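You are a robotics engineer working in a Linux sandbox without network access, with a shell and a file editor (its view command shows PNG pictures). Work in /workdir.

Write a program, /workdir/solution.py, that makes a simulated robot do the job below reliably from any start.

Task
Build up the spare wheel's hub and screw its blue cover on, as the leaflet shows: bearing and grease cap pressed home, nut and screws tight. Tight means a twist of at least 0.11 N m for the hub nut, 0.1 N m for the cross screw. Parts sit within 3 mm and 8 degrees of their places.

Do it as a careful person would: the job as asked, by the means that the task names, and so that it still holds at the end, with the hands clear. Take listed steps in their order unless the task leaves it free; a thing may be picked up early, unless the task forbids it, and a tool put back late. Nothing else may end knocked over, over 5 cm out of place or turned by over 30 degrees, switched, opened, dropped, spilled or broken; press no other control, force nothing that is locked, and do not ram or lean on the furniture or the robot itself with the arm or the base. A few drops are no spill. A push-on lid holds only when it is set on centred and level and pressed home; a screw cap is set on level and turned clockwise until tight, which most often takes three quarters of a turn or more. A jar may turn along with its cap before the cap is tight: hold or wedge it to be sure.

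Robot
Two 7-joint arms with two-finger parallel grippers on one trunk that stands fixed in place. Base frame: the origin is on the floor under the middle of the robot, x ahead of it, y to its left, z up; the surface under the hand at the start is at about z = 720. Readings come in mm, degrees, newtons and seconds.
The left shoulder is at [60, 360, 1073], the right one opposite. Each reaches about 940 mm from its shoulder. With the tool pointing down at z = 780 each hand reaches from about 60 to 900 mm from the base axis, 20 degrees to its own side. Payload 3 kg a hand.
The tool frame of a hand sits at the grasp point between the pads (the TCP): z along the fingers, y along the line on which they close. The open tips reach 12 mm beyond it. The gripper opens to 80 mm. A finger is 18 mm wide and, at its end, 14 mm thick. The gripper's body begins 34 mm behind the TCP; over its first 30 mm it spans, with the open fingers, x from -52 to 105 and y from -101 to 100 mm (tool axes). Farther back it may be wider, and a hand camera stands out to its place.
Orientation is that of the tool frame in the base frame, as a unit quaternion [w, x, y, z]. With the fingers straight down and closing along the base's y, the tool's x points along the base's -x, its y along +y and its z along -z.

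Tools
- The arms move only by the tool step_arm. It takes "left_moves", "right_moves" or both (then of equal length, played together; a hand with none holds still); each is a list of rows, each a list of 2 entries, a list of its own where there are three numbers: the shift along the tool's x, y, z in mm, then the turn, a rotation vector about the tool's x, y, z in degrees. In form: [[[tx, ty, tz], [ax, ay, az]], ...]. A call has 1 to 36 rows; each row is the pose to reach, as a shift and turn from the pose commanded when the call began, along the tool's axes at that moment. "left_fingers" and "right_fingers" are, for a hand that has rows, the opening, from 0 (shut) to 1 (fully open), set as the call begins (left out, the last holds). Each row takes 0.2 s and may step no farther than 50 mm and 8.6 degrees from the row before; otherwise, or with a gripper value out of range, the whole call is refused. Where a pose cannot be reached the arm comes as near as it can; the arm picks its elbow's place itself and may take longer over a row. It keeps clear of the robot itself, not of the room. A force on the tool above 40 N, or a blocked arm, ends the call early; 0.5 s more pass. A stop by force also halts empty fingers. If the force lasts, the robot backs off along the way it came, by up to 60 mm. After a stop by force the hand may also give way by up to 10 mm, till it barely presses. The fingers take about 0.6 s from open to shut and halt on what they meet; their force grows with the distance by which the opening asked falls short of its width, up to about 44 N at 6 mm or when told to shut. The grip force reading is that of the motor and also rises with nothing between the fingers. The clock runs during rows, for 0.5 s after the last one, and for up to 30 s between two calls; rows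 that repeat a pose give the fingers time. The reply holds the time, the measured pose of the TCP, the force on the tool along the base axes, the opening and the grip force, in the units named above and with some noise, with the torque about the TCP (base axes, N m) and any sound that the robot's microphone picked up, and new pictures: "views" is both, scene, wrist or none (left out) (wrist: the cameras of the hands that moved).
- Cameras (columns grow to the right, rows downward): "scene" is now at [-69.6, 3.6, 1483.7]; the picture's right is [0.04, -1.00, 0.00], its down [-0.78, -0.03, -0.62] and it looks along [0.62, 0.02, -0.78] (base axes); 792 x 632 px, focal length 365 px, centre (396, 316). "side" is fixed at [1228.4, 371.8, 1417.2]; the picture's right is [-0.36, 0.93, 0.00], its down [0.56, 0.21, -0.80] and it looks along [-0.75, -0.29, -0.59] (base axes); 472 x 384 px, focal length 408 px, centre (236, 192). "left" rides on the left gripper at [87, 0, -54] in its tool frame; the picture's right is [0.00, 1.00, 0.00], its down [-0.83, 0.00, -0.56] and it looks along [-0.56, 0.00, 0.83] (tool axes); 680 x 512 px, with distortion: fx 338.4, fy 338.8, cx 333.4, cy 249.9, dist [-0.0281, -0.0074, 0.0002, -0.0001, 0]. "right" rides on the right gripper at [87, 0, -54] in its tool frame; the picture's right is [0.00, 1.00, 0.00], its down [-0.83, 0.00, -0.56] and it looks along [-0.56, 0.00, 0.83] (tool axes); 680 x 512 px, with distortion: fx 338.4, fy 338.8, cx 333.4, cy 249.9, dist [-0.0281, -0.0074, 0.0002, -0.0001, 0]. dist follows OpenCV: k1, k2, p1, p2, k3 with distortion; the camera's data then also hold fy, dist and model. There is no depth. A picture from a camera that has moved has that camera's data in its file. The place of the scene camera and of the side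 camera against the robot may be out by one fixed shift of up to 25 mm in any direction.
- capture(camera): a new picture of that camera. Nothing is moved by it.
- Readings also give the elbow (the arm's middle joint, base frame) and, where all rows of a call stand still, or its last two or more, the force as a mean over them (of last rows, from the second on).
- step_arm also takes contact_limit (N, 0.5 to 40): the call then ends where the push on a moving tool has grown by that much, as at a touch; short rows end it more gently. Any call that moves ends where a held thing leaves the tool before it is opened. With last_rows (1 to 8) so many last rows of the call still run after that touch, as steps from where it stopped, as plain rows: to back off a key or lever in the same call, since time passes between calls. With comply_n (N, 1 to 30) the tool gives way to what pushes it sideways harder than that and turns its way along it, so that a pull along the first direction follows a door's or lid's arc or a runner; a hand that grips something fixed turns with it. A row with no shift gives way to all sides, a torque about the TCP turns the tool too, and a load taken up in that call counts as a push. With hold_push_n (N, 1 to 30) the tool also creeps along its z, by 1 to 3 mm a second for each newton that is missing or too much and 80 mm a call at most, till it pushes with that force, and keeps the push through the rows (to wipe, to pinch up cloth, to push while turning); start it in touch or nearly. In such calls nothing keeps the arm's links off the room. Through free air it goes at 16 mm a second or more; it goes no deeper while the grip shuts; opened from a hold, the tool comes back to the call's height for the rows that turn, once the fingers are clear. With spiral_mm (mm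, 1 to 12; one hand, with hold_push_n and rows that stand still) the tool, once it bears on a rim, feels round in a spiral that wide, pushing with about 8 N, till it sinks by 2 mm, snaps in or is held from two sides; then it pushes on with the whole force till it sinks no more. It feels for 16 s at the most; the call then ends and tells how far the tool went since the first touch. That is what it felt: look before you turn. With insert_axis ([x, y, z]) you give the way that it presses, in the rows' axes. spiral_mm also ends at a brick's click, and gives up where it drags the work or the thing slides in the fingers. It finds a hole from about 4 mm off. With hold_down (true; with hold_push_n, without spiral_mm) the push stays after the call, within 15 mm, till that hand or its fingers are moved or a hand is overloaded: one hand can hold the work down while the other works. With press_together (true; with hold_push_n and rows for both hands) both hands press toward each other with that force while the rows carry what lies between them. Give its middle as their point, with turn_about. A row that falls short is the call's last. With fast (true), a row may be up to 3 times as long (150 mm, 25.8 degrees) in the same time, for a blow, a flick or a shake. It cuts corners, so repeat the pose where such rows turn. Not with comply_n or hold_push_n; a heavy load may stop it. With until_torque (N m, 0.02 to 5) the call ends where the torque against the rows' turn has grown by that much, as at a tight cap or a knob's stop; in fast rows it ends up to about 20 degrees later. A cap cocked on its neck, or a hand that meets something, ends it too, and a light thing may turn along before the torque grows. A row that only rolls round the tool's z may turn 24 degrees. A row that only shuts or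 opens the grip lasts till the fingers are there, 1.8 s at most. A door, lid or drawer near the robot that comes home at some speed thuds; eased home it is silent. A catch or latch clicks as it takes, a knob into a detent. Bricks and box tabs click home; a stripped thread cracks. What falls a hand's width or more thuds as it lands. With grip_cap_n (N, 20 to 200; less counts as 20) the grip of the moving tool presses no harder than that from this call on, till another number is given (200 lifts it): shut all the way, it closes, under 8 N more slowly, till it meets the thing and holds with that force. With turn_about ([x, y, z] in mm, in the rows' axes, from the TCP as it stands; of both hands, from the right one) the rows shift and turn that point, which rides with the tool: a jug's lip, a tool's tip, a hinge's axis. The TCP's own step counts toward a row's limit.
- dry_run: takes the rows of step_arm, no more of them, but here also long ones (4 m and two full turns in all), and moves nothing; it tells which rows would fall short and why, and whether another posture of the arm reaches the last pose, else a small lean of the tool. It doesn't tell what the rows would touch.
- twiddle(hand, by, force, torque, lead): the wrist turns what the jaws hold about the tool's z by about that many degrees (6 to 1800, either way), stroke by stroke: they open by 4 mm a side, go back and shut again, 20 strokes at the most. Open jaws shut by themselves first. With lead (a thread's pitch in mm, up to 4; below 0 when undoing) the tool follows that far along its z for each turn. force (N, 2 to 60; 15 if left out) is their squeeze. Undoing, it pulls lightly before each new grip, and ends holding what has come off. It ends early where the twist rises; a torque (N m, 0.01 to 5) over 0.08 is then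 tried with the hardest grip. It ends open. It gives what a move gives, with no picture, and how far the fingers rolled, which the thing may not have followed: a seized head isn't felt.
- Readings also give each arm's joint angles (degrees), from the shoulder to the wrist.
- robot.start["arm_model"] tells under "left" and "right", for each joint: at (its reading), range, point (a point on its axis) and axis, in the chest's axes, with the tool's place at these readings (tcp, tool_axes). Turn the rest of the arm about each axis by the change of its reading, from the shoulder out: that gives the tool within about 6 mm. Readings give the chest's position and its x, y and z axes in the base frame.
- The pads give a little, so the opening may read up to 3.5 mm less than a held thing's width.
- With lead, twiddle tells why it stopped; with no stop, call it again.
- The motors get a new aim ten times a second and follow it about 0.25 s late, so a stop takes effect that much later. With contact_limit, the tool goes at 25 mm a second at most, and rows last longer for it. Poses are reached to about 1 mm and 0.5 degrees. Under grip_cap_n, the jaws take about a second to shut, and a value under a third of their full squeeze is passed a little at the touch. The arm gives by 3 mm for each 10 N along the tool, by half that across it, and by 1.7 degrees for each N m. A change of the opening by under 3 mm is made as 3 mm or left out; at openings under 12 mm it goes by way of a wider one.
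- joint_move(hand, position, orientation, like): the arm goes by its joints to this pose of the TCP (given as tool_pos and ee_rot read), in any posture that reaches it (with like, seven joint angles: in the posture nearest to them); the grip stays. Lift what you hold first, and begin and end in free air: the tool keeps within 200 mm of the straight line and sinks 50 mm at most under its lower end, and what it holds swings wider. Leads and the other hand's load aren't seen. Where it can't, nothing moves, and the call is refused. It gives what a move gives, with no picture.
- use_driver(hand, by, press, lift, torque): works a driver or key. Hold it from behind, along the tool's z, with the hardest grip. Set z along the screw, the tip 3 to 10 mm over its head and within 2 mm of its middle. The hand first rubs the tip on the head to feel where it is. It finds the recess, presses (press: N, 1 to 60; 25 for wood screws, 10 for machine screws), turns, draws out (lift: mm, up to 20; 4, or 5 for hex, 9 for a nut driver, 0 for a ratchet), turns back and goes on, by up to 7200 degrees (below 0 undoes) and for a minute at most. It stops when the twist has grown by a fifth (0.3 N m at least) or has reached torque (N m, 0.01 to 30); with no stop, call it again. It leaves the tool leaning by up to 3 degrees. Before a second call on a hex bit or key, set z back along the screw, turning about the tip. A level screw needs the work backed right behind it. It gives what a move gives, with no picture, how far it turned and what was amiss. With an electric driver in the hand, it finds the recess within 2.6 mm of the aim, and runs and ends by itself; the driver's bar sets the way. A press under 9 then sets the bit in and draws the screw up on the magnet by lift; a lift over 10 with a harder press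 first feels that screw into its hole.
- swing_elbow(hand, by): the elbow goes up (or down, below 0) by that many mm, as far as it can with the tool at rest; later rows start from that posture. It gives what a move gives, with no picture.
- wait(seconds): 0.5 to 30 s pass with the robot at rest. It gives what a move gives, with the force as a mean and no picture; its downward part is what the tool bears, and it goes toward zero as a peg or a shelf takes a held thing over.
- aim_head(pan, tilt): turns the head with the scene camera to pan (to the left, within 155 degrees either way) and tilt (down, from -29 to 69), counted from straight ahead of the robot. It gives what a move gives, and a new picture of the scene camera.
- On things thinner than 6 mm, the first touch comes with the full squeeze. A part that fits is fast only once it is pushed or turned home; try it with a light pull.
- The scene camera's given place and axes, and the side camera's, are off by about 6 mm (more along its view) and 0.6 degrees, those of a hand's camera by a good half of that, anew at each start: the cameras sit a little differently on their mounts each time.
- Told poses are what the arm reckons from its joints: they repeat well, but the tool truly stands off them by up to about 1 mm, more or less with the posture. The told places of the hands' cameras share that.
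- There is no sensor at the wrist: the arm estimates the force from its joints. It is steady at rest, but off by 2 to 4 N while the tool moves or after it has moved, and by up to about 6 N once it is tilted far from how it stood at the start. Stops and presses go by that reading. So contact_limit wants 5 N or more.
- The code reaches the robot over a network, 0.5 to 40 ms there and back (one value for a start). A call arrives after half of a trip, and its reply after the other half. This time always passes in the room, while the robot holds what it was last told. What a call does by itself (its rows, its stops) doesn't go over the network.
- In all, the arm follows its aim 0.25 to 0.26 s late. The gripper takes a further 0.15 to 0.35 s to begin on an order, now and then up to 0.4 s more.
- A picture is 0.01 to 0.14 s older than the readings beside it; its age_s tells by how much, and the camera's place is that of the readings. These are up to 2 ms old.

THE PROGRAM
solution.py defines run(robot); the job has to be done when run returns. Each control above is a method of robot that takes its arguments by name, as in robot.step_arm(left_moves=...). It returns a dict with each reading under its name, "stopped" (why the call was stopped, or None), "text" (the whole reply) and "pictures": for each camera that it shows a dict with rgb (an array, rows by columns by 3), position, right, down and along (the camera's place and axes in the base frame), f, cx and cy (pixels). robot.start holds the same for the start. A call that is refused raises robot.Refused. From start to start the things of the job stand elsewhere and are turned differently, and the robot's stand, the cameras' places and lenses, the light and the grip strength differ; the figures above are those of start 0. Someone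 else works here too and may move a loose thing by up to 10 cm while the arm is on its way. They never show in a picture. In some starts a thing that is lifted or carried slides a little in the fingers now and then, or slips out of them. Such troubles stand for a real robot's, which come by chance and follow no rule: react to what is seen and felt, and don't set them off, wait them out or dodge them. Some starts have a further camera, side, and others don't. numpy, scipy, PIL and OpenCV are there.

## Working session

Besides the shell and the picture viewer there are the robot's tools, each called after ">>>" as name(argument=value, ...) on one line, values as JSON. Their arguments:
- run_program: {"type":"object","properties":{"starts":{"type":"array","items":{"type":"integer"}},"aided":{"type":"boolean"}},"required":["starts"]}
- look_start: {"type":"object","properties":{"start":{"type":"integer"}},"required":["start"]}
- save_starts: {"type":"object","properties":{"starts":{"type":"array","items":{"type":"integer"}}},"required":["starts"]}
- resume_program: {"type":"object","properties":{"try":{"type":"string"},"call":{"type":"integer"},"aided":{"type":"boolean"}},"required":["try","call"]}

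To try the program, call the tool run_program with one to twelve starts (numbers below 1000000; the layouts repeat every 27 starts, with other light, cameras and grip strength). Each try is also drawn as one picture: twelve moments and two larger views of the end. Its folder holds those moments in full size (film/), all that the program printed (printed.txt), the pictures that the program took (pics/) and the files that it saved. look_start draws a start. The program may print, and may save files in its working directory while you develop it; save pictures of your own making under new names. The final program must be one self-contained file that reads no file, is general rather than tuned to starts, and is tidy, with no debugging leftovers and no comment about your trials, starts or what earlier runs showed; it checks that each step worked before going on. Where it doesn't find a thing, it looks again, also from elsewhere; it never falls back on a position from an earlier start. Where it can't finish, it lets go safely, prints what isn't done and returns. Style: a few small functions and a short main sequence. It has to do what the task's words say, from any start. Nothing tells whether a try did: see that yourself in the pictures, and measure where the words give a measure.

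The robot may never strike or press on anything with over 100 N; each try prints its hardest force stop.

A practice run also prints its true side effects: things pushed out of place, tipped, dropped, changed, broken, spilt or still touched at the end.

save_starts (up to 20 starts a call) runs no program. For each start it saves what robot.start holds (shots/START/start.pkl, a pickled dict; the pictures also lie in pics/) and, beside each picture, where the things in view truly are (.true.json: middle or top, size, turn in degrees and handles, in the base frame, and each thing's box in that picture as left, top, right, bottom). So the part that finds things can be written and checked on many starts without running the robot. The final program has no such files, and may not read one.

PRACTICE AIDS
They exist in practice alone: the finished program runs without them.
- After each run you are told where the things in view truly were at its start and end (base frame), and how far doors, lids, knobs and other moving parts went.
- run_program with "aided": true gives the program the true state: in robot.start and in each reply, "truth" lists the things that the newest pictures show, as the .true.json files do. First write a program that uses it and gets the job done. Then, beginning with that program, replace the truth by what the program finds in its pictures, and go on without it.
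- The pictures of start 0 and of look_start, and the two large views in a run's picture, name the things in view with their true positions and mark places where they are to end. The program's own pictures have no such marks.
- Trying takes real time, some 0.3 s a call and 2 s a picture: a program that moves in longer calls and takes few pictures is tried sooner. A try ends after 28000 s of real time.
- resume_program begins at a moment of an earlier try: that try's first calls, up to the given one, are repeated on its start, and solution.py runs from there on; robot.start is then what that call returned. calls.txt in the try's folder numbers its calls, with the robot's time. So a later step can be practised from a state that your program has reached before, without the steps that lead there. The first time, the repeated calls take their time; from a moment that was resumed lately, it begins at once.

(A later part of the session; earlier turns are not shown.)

```bash
cd /workdir; cat src/a_geometry.py src/b_site.py src/c_arm.py
```

```text
"""Builds up the spare wheel's hub and screws its blue cover on. Units: mm, degrees, N, N m."""
import copy
from heapq import heappop, heappush
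from itertools import chain, islice, product

import cv2
import numpy as np
from scipy.spatial.transform import Rotation as Rot

X, Y, Z = np.eye(3)
RANDOM = np.random.default_rng(0)


class GiveUp(Exception):
    """A step cannot be finished."""


class Retry(Exception):
    """A step went wrong in a way that a fresh look and another go may mend."""


# ---------------------------------------------------------------- geometry

def dot(u, v):
    return np.einsum('...i,...i->...', u, v)


def norm(v):
    return np.sqrt(dot(v, v))


def unit(v):
    return v / (norm(v)[..., None] + 1e-12)


def apply(R, v):
    return np.einsum('...ij,...j->...i', R, v)


def turn(axis, degrees):
    """Rotation matrices about a unit axis."""
    a = np.radians(degrees)[..., None, None]
    K = np.cross(np.eye(3), axis)
    return np.eye(3) + np.sin(a) * K + (1 - np.cos(a)) * (K @ K)


def angle(u, v):
    return np.degrees(np.arccos(np.clip(dot(unit(u), unit(v)), -1, 1)))


def angle_about(axis, u, v):
    """The turn about axis that takes u toward v."""
    return np.degrees(np.arctan2(dot(axis, np.cross(u, v)), dot(u, v) - dot(u, axis) * dot(v, axis)))


def angle_for(axis, u, v, wanted, branch):
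    """The turn of u about axis that gives it this dot product with v (nan if there is none)."""
    reach = norm(np.cross(axis, u)) * norm(np.cross(axis, v))
    cosine = (wanted - dot(u, axis) * dot(v, axis)) / (reach + 1e-12)
    return angle_about(axis, u, v) + branch * np.degrees(np.arccos(np.where(np.abs(cosine) <= 1, cosine, np.nan)))


def facing(yaw=0., pitch=0., roll=0.):
    """Tool axes. At zero the fingers point down with the camera behind them; pitch lowers the camera."""
    return turn(Z, yaw) @ np.diag([-1., 1., -1.]) @ turn(Y, -pitch) @ turn(X, roll)


def frame(x, z):
    """Tool axes with this z, and with x as near to the given one as can be."""
    y = unit(np.cross(z, x))
    return np.c_[np.cross(y, z), y, z]


def across(axis):
    """Two unit vectors square to an axis and to each other."""
    u = unit(np.cross(Y if abs(axis[1]) < .9 else X, axis))
    return u, np.cross(axis, u)


def grid(xs, ys, zs):
    return np.stack(np.meshgrid(xs, ys, zs, indexing='ij'), -1).reshape(-1, 3).astype(float)


def cylinder_distance(points, centre, axis, radius, half):
    along = (points - centre) @ axis
    side = np.sqrt(np.maximum(dot(points - centre, points - centre) - along ** 2, 0)) - radius
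    end = np.abs(along) - half
    return np.hypot(np.maximum(side, 0), np.maximum(end, 0)) + np.minimum(np.maximum(side, end), 0)


def box_distance(points, low, high):
    out = np.maximum(np.asarray(low) - points, points - high)
    return norm(np.maximum(out, 0)) + np.minimum(np.maximum.reduce(list(np.moveaxis(out, -1, 0))), 0)


class Chain:
    """Kinematics of one arm."""

    def __init__(self, model, chest, chest_axes):
        self.at = np.array(model['at'])
        self.low, self.high = np.array(model['range']).T
        self.points = chest + np.array(model['point']) @ chest_axes
        self.axes = unit(np.array(model['axis']) @ chest_axes)
        self.tcp = chest + np.array(model['tcp']) @ chest_axes
        self.tool = Rot.from_matrix((np.array(model['tool_axes']) @ chest_axes).T).as_matrix()

    def forward(self, q):
        """For rows of joint angles: the TCP, the tool's axes, and each joint's point and axis."""
        R, shift, points, axes = np.tile(np.eye(3), (len(q), 1, 1)), np.zeros(3), [], []
        for point, axis, change in zip(self.points, self.axes, (q - self.at).T):
            points.append(R @ point + shift)
            axes.append(R @ axis)
            R = R @ turn(axis, change)
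            shift = points[-1] - R @ point
        return R @ self.tcp + shift, R @ self.tool, points, axes

    def inverse(self, p, R):
        """Rows of joint angles that reach a pose, one for each sampled angle of the last joint and each branch."""
        a, (shoulder, elbow, wrist, flange) = self.axes, self.points[[0, 3, 5, 6]]
        last, wrist_branch, shoulder_branch = grid(np.arange(self.low[6], self.high[6], 1.5), (1, -1), (1, -1)).T
        d = np.zeros((7, len(last)))
        d[6] = last - self.at[6]
        hand = R @ self.tool.T
        link = hand @ turn(a[6], -d[6])
        back = shoulder - (p + hand @ (flange - self.tcp) + link @ (wrist - flange))
        upper, lower = shoulder - elbow, wrist - elbow
        span = (upper @ upper + lower @ lower - dot(back, back)) / 2
        d[3] = angle_for(a[3], lower, upper, span, -np.sign(angle_about(a[3], lower, upper)))
        seen, wanted = apply(link.swapaxes(1, 2), back), turn(a[3], -d[3]) @ upper - lower
        d[5] = angle_for(a[5], seen, a[4], wanted @ a[4], wrist_branch)
        d[4] = angle_about(a[4], apply(turn(a[5], d[5]), seen), wanted)
        arm = link @ turn(a[5], -d[5]) @ turn(a[4], -d[4]) @ turn(a[3], -d[3])
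        d[1] = angle_for(a[1], a[2], a[0], arm @ a[2] @ a[0], shoulder_branch)
        d[0] = angle_about(a[0], turn(a[1], d[1]) @ a[2], arm @ a[2])
        d[2] = angle_about(a[2], a[1], turn(a[1], -d[1]) @ turn(a[0], -d[0]) @ arm @ a[1])
        middle = (self.low + self.high) / 2
        q = (self.at + d.T - middle + 180) % 360 - 180 + middle
        return q[((q > self.low) & (q < self.high)).all(1)]


# ---------------------------------------------------------------- the fixture and the hand

TABLE = 720.
BOARD = TABLE + 12
DISC = BOARD + 46                     # the wheel's floor, round the hub
FLANGE = DISC + 45                    # the top of the cover's flange, once it is on
COVER_REST = BOARD + 25.3             # the same, as it lies beside the wheel
TERRACES = ((205., DISC + 48), (139., DISC + 31), (124., DISC), (76., DISC + 5))    # the wheel's top within each radius
TYRE = 217.
BOARD_END, BOARD_SIDE, WALL = 230., 460., 485.
STANDS = [(-5., 274. + 47 * i) for i in range(4)]
POSTS = [(73.5 * sx, 73.5 * sy) for sx, sy in ((1, -1), (-1, 1), (1, 1), (-1, -1))]
PEG = (125., 280.)
CAMERA, SIGHT = np.array([87., 0, -54]), np.array([-.5627, 0, .8266])
TIP = 12.
LEAFLET_LEAN = 31.


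def leaflet_foot(y, yaw):
    """The middle of the leaflet's lower edge, if it stands as near to the board as it can."""
    return np.stack([BOARD_END + 10 + 215 * np.abs(np.sin(np.radians(yaw))), y, TABLE + 0 * y], -1)


class Site:
    """The wheel on its board and what stands round it. Its axes: x away from the robot, y toward the wall."""

    def __init__(self, centre, yaw=0.):
        self.origin, self.yaw, self.axes = centre - DISC * Z, yaw, turn(Z, yaw)
        self.leaflet = (0., 0., 330.)                 # its middle's y, its yaw and its half width
        self.parts, self.fitted, self.failures, self.wood, self.surveys = [], [], [], None, 0
        self.fittings = [Part(kind, self.at(*place, DISC)) for kind, place in
                         [(HUB, (0, 0)), (VALVE, (0, -105.5)), *((POST, post) for post in POSTS)]]
        self.unfitted = {kind: kind.count for kind in (BEARING, SPACER, SEAL, WASHER, NUT, CAP, BUSH, SCREW, DRIVER)}
        self.cover, self.driver_home, self.turned = self.at(15, -365, COVER_REST), None, {}
        self.wheel_before, self.changes, self.dropped = None, [], False

    def missing(self):
        """How many loose parts of each kind are not in the list."""
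        return {kind: max(count - sum(part.kind is kind for part in self.parts), 0)
                for kind, count in self.unfitted.items()}

    def at(self, x, y, z):
        return self.origin + self.axes @ [x, y, z]

    def local(self, p):
        return (p - self.origin) @ self.axes

    def ground(self, p):
        """The height of what lies under points."""
        p = self.local(p)
        level, r = np.where((p[..., 0] < BOARD_END) & (p[..., 1] < BOARD_SIDE), BOARD, TABLE), norm(p[..., :2])
        for radius, height in TERRACES:
            level = np.where(r < radius, max(height, FLANGE) if self.fitted else height, level)
        return level

    def floor_distance(self, points):
        p = self.local(points)
        r, z = norm(p[..., :2]), p[..., 2]
        near = [z - TABLE, box_distance(p, (-300, -500, 0), (BOARD_END, BOARD_SIDE, BOARD))]
        near += [np.maximum(r - radius, z - height) for radius, height in TERRACES[2:]]
        return np.minimum.reduce(near)

    def distance(self, points):
        """How far points are from everything upright that stays where it is."""
        p = self.local(points)
        r, z = norm(p[..., :2]), p[..., 2]
        tyre = box_distance(np.stack([r, z], -1), (143, 0), (197, DISC + 28)) - 20
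        rim = np.minimum(*(box_distance(np.stack([r, z], -1), (inner, 0), (150, DISC + top))
                           for inner, top in ((124, 38), (133, 46))))
        y, yaw, half = self.leaflet
        sheet = (p - leaflet_foot(y, yaw)) @ turn(Z, yaw) @ turn(Y, LEAFLET_LEAN)
        near = [WALL - p[..., 1], tyre, rim, box_distance(sheet, (-5, -half, 0), (150, half, 320))]
        near += [cylinder_distance(p, np.array([x, y, BOARD]), Z, 9, 8) for x, y in STANDS]
        near += [part.distance(points) for part in self.fitted]
        near.append(cylinder_distance(p, np.array([*PEG, BOARD]), Z, 8, 10))
        return np.min(near, axis=0)


FINGER = np.r_[grid(np.linspace(-9, 9, 5), np.linspace(0, 14, 4), (TIP, 6, -1, -9)),
               grid((-10.5, 0, 10.5), (3, 24), (-20, -30))]
BODY = np.r_[grid((-22, 22), np.linspace(-101, 101, 15), (-34,)), grid((0,), np.linspace(-101, 101, 15), (-34,)),
             grid((-32, 32), (-101, -50, 50, 101), (-70, -100)), grid((0,), (-112, 112), (-105,)),
             grid((-52, -38), (-12, 0, 12), (-45, -75)), grid((-66,), (-66, 66), (-115, -150)),
             grid((45, 62, 80, 96), (-15, 0, 15), (-49,)), grid((109,), (-15, 0, 15), (-69,))]


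def hand_points(p, R, opening):
    """For tool poses and openings, single or in rows: points on the fingers and on the hand's body."""
    spread = np.r_[0 * FINGER + Y, 0 * FINGER - Y, 0 * BODY] * np.asarray(opening)[..., None, None] / 2
    return p[..., None, :] + (np.r_[FINGER, FINGER * [1, -1, 1], BODY] + spread) @ R.swapaxes(-1, -2)


# ---------------------------------------------------------------- moving an arm

class Arm:
    """One arm. Every move is reckoned from the pose that was last measured."""

    def __init__(self, robot, side):
        self.robot, self.side, self.site, self.mount = robot, side, None, np.zeros(6)
        start = robot.start
        self.chain = Chain(start['arm_model'][side], np.array(start['chest position']), np.array(start['chest axes']))
        self.other, self.held, self.lost, self.snapped = None, None, None, False
        self.trail = []
        self.read(start)

    def read(self, reply):
        def value(name):
            return np.array(reply[f'{self.side}_{name}'], float)
        self.reply, self.stopped = reply, reply.get('stopped')
        self.p, self.R = value('tool_pos'), Rot.from_quat(np.roll(value('ee_rot'), -1)).as_matrix()
        self.q, self.force, self.moment = value('joint angles'), value('force'), value('moment')
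        self.opening = float(value('opening'))
        self.snapped |= 'snap' in reply.get('text', '')
        if self.held and (self.opening < self.held.least or 'left the tool' in str(self.stopped)):
            self.held, self.lost = None, self.held.carried(self.p, self.R)
            raise Retry('a part slipped out')

    def rows(self, rows, opening=None, **options):
        if opening is not None:
            options[self.side + '_fingers'] = float(np.clip(opening / 80, 0, 1))
        self.read(self.robot.step_arm(**{self.side + '_moves': np.array(rows, float).tolist()}, **options))

    def hold(self, rows=1, **options):
        self.rows(np.zeros((rows, 2, 3)), **options)

    def move(self, p, R=None, step=45., **options):
        """A straight move. Tells whether it ran to its end."""
        R = self.R if R is None else R
        change = np.array([(p - self.p) @ self.R, Rot.from_matrix(self.R.T @ R).as_rotvec(degrees=True)])
        count = int(np.ceil(max(norm(change[0]) / step, norm(change[1]) / 8.4, 1)))
        self.rows([change * (i + 1) / count for i in range(min(count, 36))], **options)
        if count > 36 and not self.stopped:
            return self.move(p, R, step, **options)
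        return not self.stopped

    def follow(self, poses, **options):
        """Goes through poses that lie close together. Tells whether it got to the last."""
        self.rows([[(p - self.p) @ self.R, Rot.from_matrix(self.R.T @ R).as_rotvec(degrees=True)] for p, R in poses],
                  **options)
        return not self.stopped

    def miss(self, p, R, lever):
        """How far the tool is from a pose, with a wrong turn counted at this distance."""
        return norm(p - self.p) + lever * Rot.from_matrix(self.R.T @ R).magnitude()

    def settle(self, p, R, within=.45, lever=0.):
        """Creeps to a pose: the joints stick, so a move may end up to a millimetre off."""
        for _ in range(4):
            if self.miss(p, R, lever) > within:
                self.move(self.p + .8 * (p - self.p), R)

    def spin(self, degrees, **options):
        """Rolls the tool about its z as far as the wrist allows. Returns how far it went."""
        wrist = self.q[6]
        degrees = np.clip(degrees, wrist - self.chain.high[6] + 8, wrist - self.chain.low[6] - 8)
        count = int(abs(degrees) / 23.9) + 1
        self.rows([[np.zeros(3), Z * degrees * min(row / count, 1)] for row in range(1, count + 2)], **options)
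        return wrist - self.q[6]

    def link_clearance(self, q):
        p, R, points, axes = self.chain.forward(q)
        outward = axes[5] * (1 if self.side == 'left' else -1)
        balls = [points[3] + 60 * axes[3], points[3] - 60 * axes[3], points[5] + 30 * outward,
                 points[5] - 88 * outward, (points[3] + points[5]) / 2, *(p - back * R[:, :, 2] for back in (150, 225))]
        balls = np.array(balls)
        return np.minimum(self.site.distance(balls), self.site.floor_distance(balls)).min(0) - 57

    def postures(self, p, R):
        """Joint angles that reach a pose clear of the room, the best first, and what they cost."""
        q = self.chain.inverse(p, R)
        margin = np.minimum(q - self.chain.low, self.chain.high - q)
        q, margin = q[margin.min(1) > 4], margin[margin.min(1) > 4]
        if not len(q):
            return q, np.zeros(0)
        clear = self.link_clearance(q)
        shoulder, _, _, elbow, _, wrist, _ = self.chain.forward(q)[2]
        swing = angle_about(unit(wrist - shoulder), Z, elbow - shoulder)
        cost = ((np.maximum(25 - margin, 0) / 15) ** 2).sum(1) + (np.maximum(50 - clear, 0) / 25) ** 2
        cost += (swing / 30) ** 2 + (q[:, 2] / 45) ** 2 + (q[:, 4] / 80) ** 2 + 3 * np.clip(1 - q[:, 5] / 10, 0, 1)
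        order = [i for i in np.argsort(cost) if clear[i] > 12 and abs(swing[i]) < 60 and abs(q[i, 2]) < 75]
        return q[order], cost[order]

    def effort(self, p, R):
        costs = self.postures(p, R)[1]
        return costs[0] if len(costs) else np.inf

    def clearance(self, q):
        """For rows of joint angles: how much room the arm, the hand and its load have."""
        p, R, _, _ = self.chain.forward(q)
        hand = hand_points(p, R, self.opening)
        if self.held:
            hand = np.concatenate([hand, p[:, None] + self.held.load() @ R.swapaxes(1, 2)], 1)
        near = [self.site.distance(hand), self.site.floor_distance(hand) - 25]
        near += [part.distance(hand) for part in self.site.parts + self.site.fittings]
        return np.minimum(np.min(near, axis=(0, 2)), self.link_clearance(q))

    def way_is_free(self, first, last):
        """Whether the joints can go straight from one posture to another."""
        q = np.linspace(first, last, 24)
        p, near, rise = self.chain.forward(q)[0], self.clearance(q), 2.5 * np.arange(24) - 2
        needed = np.minimum(25, np.minimum(near[0] + rise, near[-1] + rise[::-1]))
        stray = norm(np.cross(p - p[0], unit(p[-1] - p[0]))).max()
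        return (near >= needed).all() and stray < 160 and p[:, 2].min() > min(p[0, 2], p[-1, 2]) - 35

    def pose_at(self, q):
        return tuple(value[0] for value in self.chain.forward(q[None])[:2])

    def by_joints(self, q):
        """Tells whether the arm took up the posture."""
        (p, R), last = self.pose_at(q), self.q
        orientation = np.roll(Rot.from_matrix(R).as_quat(), 1).tolist()
        try:
            self.read(self.robot.joint_move(hand=self.side, position=p.tolist(), orientation=orientation,
                                            like=q.tolist()))
        except self.robot.Refused:
            return False
        if self.stopped:
            raise Retry(f'the {self.side} arm was stopped on its way')
        self.trail = self.trail[-2:] + [last]
        return True

    def detours(self, goal, count):
        """Postures to pass through: recent ones, some high over the work, and some near both ends of the way."""
        yield from self.trail
        for y in (60, 260) if self.side == 'left' else (-260, -60):
            for yaw, z in grid((-140, -70, 0, 70, 140), (900, 1010, 1100), (0,))[:, :2]:
                yield from self.postures(self.site.at(40, y, z), facing(yaw))[0][:1]
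        for q, other in ((self.q, goal), (goal, self.q)):
            p, R = self.pose_at(q)
            near = [(p + rise * Z - back * Y, R, q) for rise, back in ((40, 0), (90, 40), (170, 130))]
            for share in RANDOM.uniform(0, 1, count):
                lean = Rot.from_rotvec(RANDOM.normal(0, (15, 15, 40)) * share, degrees=True).as_matrix()
                shift = RANDOM.uniform((-80, -200, 0), (200, 40, 160)) * share + 15 * Z
                near.append((p + shift, lean @ R, q + share * RANDOM.uniform() * (other - q)))
            for p, R, like in near:
                yield from sorted(self.postures(p, R)[0], key=lambda option: norm(option - like))[:1]

    def route(self, goals, barred, count):
        """The shortest free chain of postures to one of the goals, without the barred moves; None if there is none."""
        def free(first, last):
            return not any(norm(first - a) + norm(last - b) < 8 for a, b in barred) and self.way_is_free(first, last)
        if free(self.q, goals[0]):
            return goals[:1]
        stops = np.array([*self.detours(goals[0], count)])
        nodes, heap, reached = [*goals, self.q, *stops[self.clearance(stops) > 12]], [(0, [len(goals)])], set()
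        heights = np.maximum(self.chain.forward(np.array(nodes))[0][:, 2] - 880, 0) * (self.held is not None)
        while heap:
            cost, path = heappop(heap)
            last = path[-1]
            if last in reached or len(path) > 1 and not free(nodes[path[-2]], nodes[last]):
                continue
            if last < len(goals):
                return [nodes[i] for i in path[1:]]
            reached.add(last)
            for i in set(range(len(nodes))) - reached:
                length = np.abs(nodes[i] - nodes[last]).max()
                length += length ** 2 * len(barred) / 200 + (40 * i if i < len(goals) else 0)
                heappush(heap, (cost + 40 + length + heights[i] / 3, path + [i]))

    def travel(self, p, R, tries=3):
        """Goes through free air to a pose, in a good posture. Tells whether it got there."""
        if self.site.distance(hand_points(p, R, self.opening)).min() < 1:
            return False
        goals, barred, count = self.postures(p, R)[0][:31:6], [], 0
        while len(goals) and len(barred) < 10 * tries and count < 15 * tries:
            route = self.route(goals, barred, count)
            if route is None:
                count += 15
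                continue
            refused = next((q for q in route if not self.by_joints(q)), None)
            if refused is None:
                return True
            barred.append((self.q, refused))
            count = max(count, 15 * (len(barred) > 2))
        return False

    def look(self):
        return View(self.robot.capture(camera=self.side)['pictures'][self.side], self.mount, self.opening)

    def look_at(self, target, distance, choices):
        """A picture of a point, with the first of these tool orientations that can be reached; else None."""
        load = self.held.load() if self.held else np.zeros((1, 3))
        aim = np.array([25, 0, load[:, 2].max() + 45]) if self.held else CAMERA + SIGHT * distance
        for R in choices:
            p = target - R @ aim
            clear = [*room(self.site, p, R, self.opening, self.site.parts), self.site.distance(p + load @ R.T).min()]
            if min(clear) > 12 and self.travel(p, R, tries=2):
                view = self.look()
                view.target = target
                return view.without([self.held.carried(self.p, self.R)] if self.held else [])

    def go(self, p, R):
        if not self.travel(p, R):
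            raise Retry(f'the {self.side} arm found no way')

    def feel(self, p, step=2., force=6.):
        """A slow move that ends at a touch. Tells whether there was one."""
        return not self.move(p, step=step, contact_limit=force)

    def grip(self, force=200):
        self.hold(3, opening=0, grip_cap_n=force)

    def release(self, opening):
        self.held = None
        self.hold(3, opening=opening)
```

```bash
cd /workdir; cat src/d_parts.py src/e_view.py src/f_wheel.py
```

```text
# ---------------------------------------------------------------- the parts

class Kind:
    """A part's shape, as cylinders (radius, from, to) along its axis with the one to hold first, and its colour."""

    def __init__(self, name, colour, bodies, bore=0., bevel=.3, soft=False, count=1):
        self.name, self.colour, self.bodies, self.bore, self.count = name, colour, bodies, bore, count
        self.radius, self.half, self.bevel, self.two_sided = bodies[0][0], bodies[0][2], bevel, bore > 0
        self.soft, self.extent = soft, np.abs(bodies).max()
        self.toe_gap = 1.2 if self.half > 2 else .3   # how near to the floor the fingertips go for it


BEARING = Kind('bearing', 'red', [(16, -5, 5)], bore=6)
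SPACER = Kind('spacer', 'grey', [(10, -5, 5)], bore=6.3)
SEAL = Kind('dust seal', 'orange', [(17, -3.5, 3.5)], bore=10.5, soft=True)
WASHER = Kind('washer', 'grey', [(12, -1, 1)], bore=6.3)
NUT = Kind('hub nut', 'gold', [(10.3, -5, 5)], bore=6)
CAP = Kind('grease cap', 'grey', [(25.3, -19.5, 19.2)], bevel=1.3)
BUSH = Kind('rubber bush', 'black', [(8, -5, 5)], bore=3.6, bevel=.6, soft=True, count=4)
SCREW = Kind('screw', 'steel', [(5.3, 7, 11), (2.7, -11, 7)], count=4)
DRIVER = Kind('screwdriver', 'gold', [(13.5, -11.5, 11.5), (16.8, 30, 85), (2.5, -112, -11.5)])
COVER = Kind('cover', 'blue', [(23, 0, 30), (62, 0, 14), (82, 0, 10)])
HUB = Kind('hub', 'grey', [(25.5, 0, 45)])
POST = Kind('post', 'grey', [(13, 0, 34), (8, 34, 43)])
VALVE = Kind('valve', 'black', [(4.5, 0, 28)])
BLADE_TIP = -114.5                                  # along the screwdriver, from the middle of its yellow collar


class Part:
    """A part where it was seen. axis points to its top; level is its height if it sits on a peg, stand or seat."""

    def __init__(self, kind, centre, axis=Z, score=1., level=None):
        self.kind, self.centre, self.axis, self.score, self.level = kind, centre, axis, score, level
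        self.doubts = 0
        if kind.two_sided and self.axis[2] < 0:
            self.axis = -self.axis

    @property
    def tilt(self):
        return angle(self.axis, Z)

    def distance(self, points):
        return np.min([cylinder_distance(points, self.centre + self.axis * (a + b) / 2, self.axis, r, (b - a) / 2)
                       for r, a, b in self.kind.bodies], axis=0)

    def skin(self):
        return self.centre + skin(self.kind, self.axis[None])[0]

    def depth(self, way=Z):
        """How far the part reaches from its centre against a direction."""
        c = self.axis @ way
        return max(r * np.sqrt(max(1 - c * c, 0)) - min(a * c, b * c) for r, a, b in self.kind.bodies)


def spokes(axes, toward, count):
    """For rows of axes: count radial directions round each, the first as near to toward as can be."""
    u = unit(toward + [1e-4, 2e-4, 0] - axes * dot(toward, axes)[:, None])
    a = np.arange(count)[:, None] * 2 * np.pi / count
    return u[:, None] * np.cos(a) + np.cross(axes, u)[:, None] * np.sin(a)


def skin(kind, axes):
    """For rows of axes: points all over a part, from its centre."""
    rays, rings = spokes(axes, -Z, 12), []
    for r, a, b in kind.bodies:
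        rings += [(r, h) for h in np.linspace(a, b, 2 + int((b - a) / 5))] + [(.55 * r, a), (.55 * r, b)]
    return np.concatenate([rays * r + axes[:, None] * h for r, h in rings], 1)


def outline(kind, centres, axes, eye):
    """For rows of poses: points on the edges that an eye sees of a part, and the pieces of edge they stand for."""
    rays, up = spokes(axes, eye - centres, 16), axes[:, None]
    near, along = (dot(eye - centres, axes) > 0)[:, None, None], np.roll(rays, -4, 1) * np.pi / 8
    front = [13, 14, 15, 0, 1, 2, 3]
    r, a, b = kind.bodies[0]
    curves = [(rays * (r - kind.bevel) + up * np.where(near, b, a), along * r),
              (rays[:, front] * r + up * np.where(near, a, b), along[:, front] * r)]
    if kind.bore:
        curves.append((rays * kind.bore + up * np.where(near, b, a), along * kind.bore))
    for r, a, b in kind.bodies:
        count = max(3, int((b - a) / 9))
        heights = np.linspace(a, b, 2 * count + 1)[1::2].repeat(2)[:, None]
        curves.append((rays[:, [4, 12] * count] * r + up * heights, up.repeat(2 * count, 1) * (b - a) / count))
    if kind is SCREW:
        curves.append((rays[:, ::4] * r + up * a, along[:, ::4] * r * 2))
    points, pieces = (np.concatenate(column, 1) for column in zip(*curves))
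    return points + centres[:, None], pieces


def surface(kind, centres, axes, eye):
    """For rows of poses: points that an eye sees inside a part, and points that it sees just beside it."""
    rays, up = spokes(axes, eye - centres, 16), axes[:, None]
    near = np.sign(dot(eye - centres, axes))[:, None, None]
    r, a, b = kind.bodies[0]
    ends = near * np.array([-1] * 4 + [0] + [1] * 7 + [0] + [-1] * 3)[:, None]
    inside, beside = ([rays * (r + grow) + up * ((a + b) / 2 + ends * ((b - a) / 2 + grow))] for grow in (-1.4, 1.4))
    if kind is BEARING:
        inside = [rays * (r + kind.bore) / 2 + up * near * b]
    if kind is SCREW:
        r, a, b = kind.bodies[1]
        heights = np.linspace(a + 1, b - 1, 8)[:, None]
        inside = [inside[0][:, ::2]] + [rays[:, [4, 12] * 4] * r * share + up * heights for share in (0, .5)]
        beside = [rays[:, [4, 12] * 4] * (r + 2.2) + up * (heights - 1.5), up * (a - 2.5), up * (kind.half + 2.5),
                  rays[:, [4, 12]] * (kind.radius + 2) + up * (kind.half - 2)]
    return (np.concatenate(points, 1) + centres[:, None] for points in (inside, beside))


# ---------------------------------------------------------------- pictures

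def sample(image, px):
    """Values of an image at pixels, which are complex numbers: column + i row."""
    flat = np.ascontiguousarray(px, np.complex64).reshape(-1)
    padded = np.resize(flat, (len(flat) // 1024 + 1, 1024))
    values = cv2.remap(image, padded.view(np.float32).reshape(-1, 1024, 2), None, cv2.INTER_LINEAR)
    return values.reshape(-1, *image.shape[2:])[:len(flat)].reshape(px.shape + image.shape[2:])


def blurred(image, sigma):
    return cv2.GaussianBlur(image, (0, 0), sigma)


class View:
    """A picture and the camera that took it. mount is the camera's error: a shift and a turn in its own axes."""

    def __init__(self, picture, mount=np.zeros(6), opening=None):
        self.picture, self.maps, self.board = picture, {}, None
        self.log = blurred(np.log(picture['rgb'].astype(np.float32) + 12), .7)
        self.told = Rot.from_matrix(np.array([picture['right'], picture['down'], picture['along']])).as_matrix()
        self.free = np.ones(self.log.shape[:2], np.uint8)
        self.remount(mount)
        for side in (1, -1) if opening is not None else ():
            finger = (np.r_[FINGER, FINGER[-12:] - 18 * Z] + opening / 2 * Y) * [1, side, 1]
            self.hide(picture['position'] + (finger - CAMERA) @ np.c_[Y, np.cross(SIGHT, Y), SIGHT] @ self.told)

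    def remount(self, mount):
        self.eye = self.picture['position'] + mount[:3] @ self.told
        self.axes = Rot.from_rotvec(mount[3:], degrees=True).as_matrix() @ self.told

    def project(self, points):
        q, camera = (points - self.eye) @ self.axes.T, self.picture
        u = (q[..., 0] + 1j * q[..., 1]) / np.maximum(q[..., 2], 1)
        r2, k = np.minimum(u.real ** 2 + u.imag ** 2, 3), camera.get('dist', (0, 0))
        u = u * (1 + r2 * (k[0] + r2 * k[1]))
        return u.real * camera['f'] + camera['cx'] + 1j * (u.imag * camera.get('fy', camera['f']) + camera['cy'])

    def hide(self, points, margin=7):
        px = self.project(points)
        hull = cv2.convexHull(np.c_[px.real, px.imag].clip(-3000, 3000).astype(np.int32))
        cv2.fillConvexPoly(self.free, hull, 0)
        cv2.polylines(self.free, [hull], True, 0, 2 * margin)

    def without(self, parts):
        view = copy.copy(self)
        view.free = self.free.copy()
        for part in parts:
            view.hide(part.skin(), 2)
        return view

    def blueness(self):
        """The same view, with edges only where blue ends."""
        view = copy.copy(self)
        view.maps, view.log = {}, .6 * (self.log[..., 2:] - self.log[..., :1]).repeat(3, 2)
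        return view

    def shows(self, points):
        return sample(self.free, self.project(points))

    def lookup(self, key, make, px):
        """Values at pixels of a map that runs from about -1 to 1. It is made when first needed, and kept in bytes."""
        if key not in self.maps:
            self.maps[key] = (make() * 100 + 128.5).clip(0, 255).astype(np.uint8)
        return (sample(self.maps[key], px) - np.float32(128)) / 100

    def edge_field(self, blur):
        """At each pixel, the doubled direction across the edge there, of length 1 for a clear edge."""
        gx, gy = (cv2.Sobel(self.log, -1, *order, scale=1 / 8) for order in ((1, 0), (0, 1)))
        xx, xy, yy = (cv2.transform(square, np.ones((1, 3))) for square in (gx * gx, gx * gy, gy * gy))
        field = np.dstack([xx - yy, 2 * xy]) / (xx + yy + .07 ** 2)[..., None]
        if self.board is not None:
            field *= 1 - np.minimum(blurred(np.abs(cv2.Laplacian(self.board, cv2.CV_32F)), 2) * 3, 1)[..., None]
        return blurred(field, blur)

    def agreement(self, px, tangents, blur):
        """From -1 to 1: how well the picture's edges run along these tangents."""
        field, double = self.lookup(blur, lambda: self.edge_field(blur), px), tangents * tangents
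        return -(field[..., 0] * double.real + field[..., 1] * double.imag) / (np.abs(double) + 1e-9) * sample(self.free, px)

    def nearest_edges(self, points, tangents, reach):
        """For points on a curve: the nearest edge across it, the normal there, and a weight."""
        px = self.project(points)
        along = self.project(points + .1 * tangents) - px
        along /= np.abs(along) + 1e-12
        steps = np.arange(-reach - 1, reach + 1.01, .5)
        line = px[:, None] + 1j * along[:, None] * steps
        profile = sum(sample(self.log, line + along[:, None] * shift) for shift in (-1.2, 0, 1.2)) / 3
        slope, steps = norm(profile[:, 2:] - profile[:, :-2]), steps[2:-2]
        before, here, after = slope[:, :-2], slope[:, 1:-1], slope[:, 2:]
        peak = (here >= before) & (here >= after)
        best = np.arange(len(px)), (np.sqrt(here) * peak * np.exp(-.5 * (steps / reach) ** 2)).argmax(1)
        a, b, c = before[best], here[best], after[best]
        shift = steps[best[1]] + .25 * np.clip((a - c) / (a - 2 * b + c - 1e-9), -2, 2)
        inside = sample(self.free, line).min(1) > .99
        return px + 1j * along * shift, 1j * along, np.clip(b / .15, 0, 1) * peak[best] * inside


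def circle(centre, radius, count, axis=Z):
    """Points on a circle and its tangents there."""
    u, v = across(axis)
    a = np.arange(count)[:, None] * 2 * np.pi / count
    return centre + radius * (u * np.cos(a) + v * np.sin(a)), v * np.cos(a) - u * np.sin(a)


def segment(first, last, count):
    return np.linspace(first, last, count), np.tile(unit(last - first), (count, 1))


def joined(curves):
    return tuple(np.concatenate(column) for column in zip(*curves))


def fit(views, model, start, spread, reaches):
    """Lays the curves model(x, view) on the pictures' edges. Returns x and the share of them that found one."""
    x, spread = np.array(start, float), np.array(spread, float)
    for reach in reaches:
        edges, normals, weights = joined([view.nearest_edges(*model(x, view), reach) for view in views])

        def misses(y):
            px = np.concatenate([view.project(model(y, view)[0]) for view in views])
            return ((px - edges) * normals.conj()).real
        miss = misses(x)
        slopes = np.stack([(misses(x + d) - miss) / 1e-3 for d in np.eye(len(x)) * 1e-3], 1)
        change = np.zeros(len(x))
        for _ in range(6):
            w = weights / (1 + ((miss + slopes @ change) / (.2 * reach)) ** 2)
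            change = np.linalg.solve(slopes.T @ (slopes * w[:, None]) + np.diag(spread ** -2),
                                     -slopes.T @ (w * miss) - (x - start) / spread ** 2)
        x = x + change
    shown = sum(view.shows(model(x, view)[0]).sum() for view in views)
    return x, ((np.abs(misses(x)) < .8) & (weights > .3)).sum() / (shown + 10)


def best_shift(view, curves, shifts, blur):
    """The shift that lays the curves best on the picture's edges, and how well."""
    points, tangents = curves
    px = view.project(points + shifts[:, None])
    scores = view.agreement(px, view.project(points + tangents + shifts[:, None]) - px, blur).mean(1)
    return shifts[scores.argmax()], scores.max()


# ---------------------------------------------------------------- finding the wheel

RINGS = ((75.8, 0.), (123.8, 31.), (138.9, 44.7))     # radius and height of the wheel's sharp circles


def wheel_rings(centre, count=90):
    return joined([circle(centre + height * Z, radius, count) for radius, height in RINGS])


def find_wheel(view):
    """The middle of the wheel's floor in one picture, and how well it matches."""
    rings = wheel_rings(np.zeros(3), 24)
    centre, _ = best_shift(view, rings, grid(np.arange(300, 760, 4), np.arange(-120, 360, 4), (DISC,)), 1.5)
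    return best_shift(view, wheel_rings(np.zeros(3)), centre + grid(*[np.arange(-6, 7)] * 2, (-4, 0, 4)), 1)


def wheel_model(x, view):
    """x: the camera's mount, the middle of the wheel's floor and its turn."""
    view.remount(x[:6])
    holes = [circle(x[6:9] + turn(Z, x[9]) @ [*post, 31.3], 2.9, 12) for post in POSTS]
    return joined([wheel_rings(x[6:9])] + holes)


def calibrate(views, centre):
    """The camera's mount, the wheel's middle and turn from pictures of the bare wheel, and how well they fit."""
    x = np.r_[np.zeros(6), centre, 0]
    spread = np.array([3, 3, 4, .4, .4, .4, 5, 5, .1, .05])
    x, _ = fit(views, lambda y, view: tuple(part[:90] for part in wheel_model(y, view)), x, spread, (12, 12, 8))
    return fit(views, wheel_model, x, spread, (5, 4, 3, 2, 2))


def learn_site(arm, centre):
    """Looks at the bare wheel from four sides, to learn where it stands and how the hand's camera sits."""
    side = 1 if arm.side == 'left' else -1
    for attempt in range(3):
        arm.site, views = Site(centre), []
        for distance, yaw, pitch in ((270, 0, -25), (200, 30, -10), (200, -70, -15), (200, -140, 0)):
            choices = [facing(side * (yaw + 12 * attempt + change), pitch) for change in (0, 25, -25)]
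            view = arm.look_at(centre + 12 * Z, distance, choices)
            if view and not views:
                centre[:2] = find_wheel(view)[0][:2]
            views += [view] if view else []
        if len(views) > 2:
            x, share = calibrate(views, centre)
            if share > .6:
                arm.mount, arm.site = x[:6], Site(x[6:9], x[9])
                return
    raise GiveUp('the wheel could not be measured')


def find_leaflet(view):
    """The y and the yaw of the leaflet, seen from the wheel: it is lighter than what lies round it."""
    behind, y, yaw = grid((0, 15, 30), np.arange(-170., 120, 4), np.arange(-14., 15, 2)).T
    feet = find_wheel(view)[0] - DISC * Z + leaflet_foot(y, yaw) + behind[:, None] * X
    axes = turn(Z, yaw) @ turn(Y, LEAFLET_LEAN)

    def light(grow):
        corners = np.array([(0, -215 - grow, 60), (0, -215 - grow, 309 + grow)])
        corners = np.r_[corners, corners[::-1] * [1, -1, 1]]
        rim = np.concatenate([np.linspace(a, b, 16) for a, b in zip(corners, corners[1:])])
        return sample(view.log.mean(2), view.project(feet[:, None] + rim @ axes.swapaxes(1, 2)))
    contrast = np.clip(light(-6) - light(6), -.2, .6).mean(1)
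    best = contrast.argmax()
    return y[best], yaw[best], 225. if contrast[best] > .2 else 330.
```

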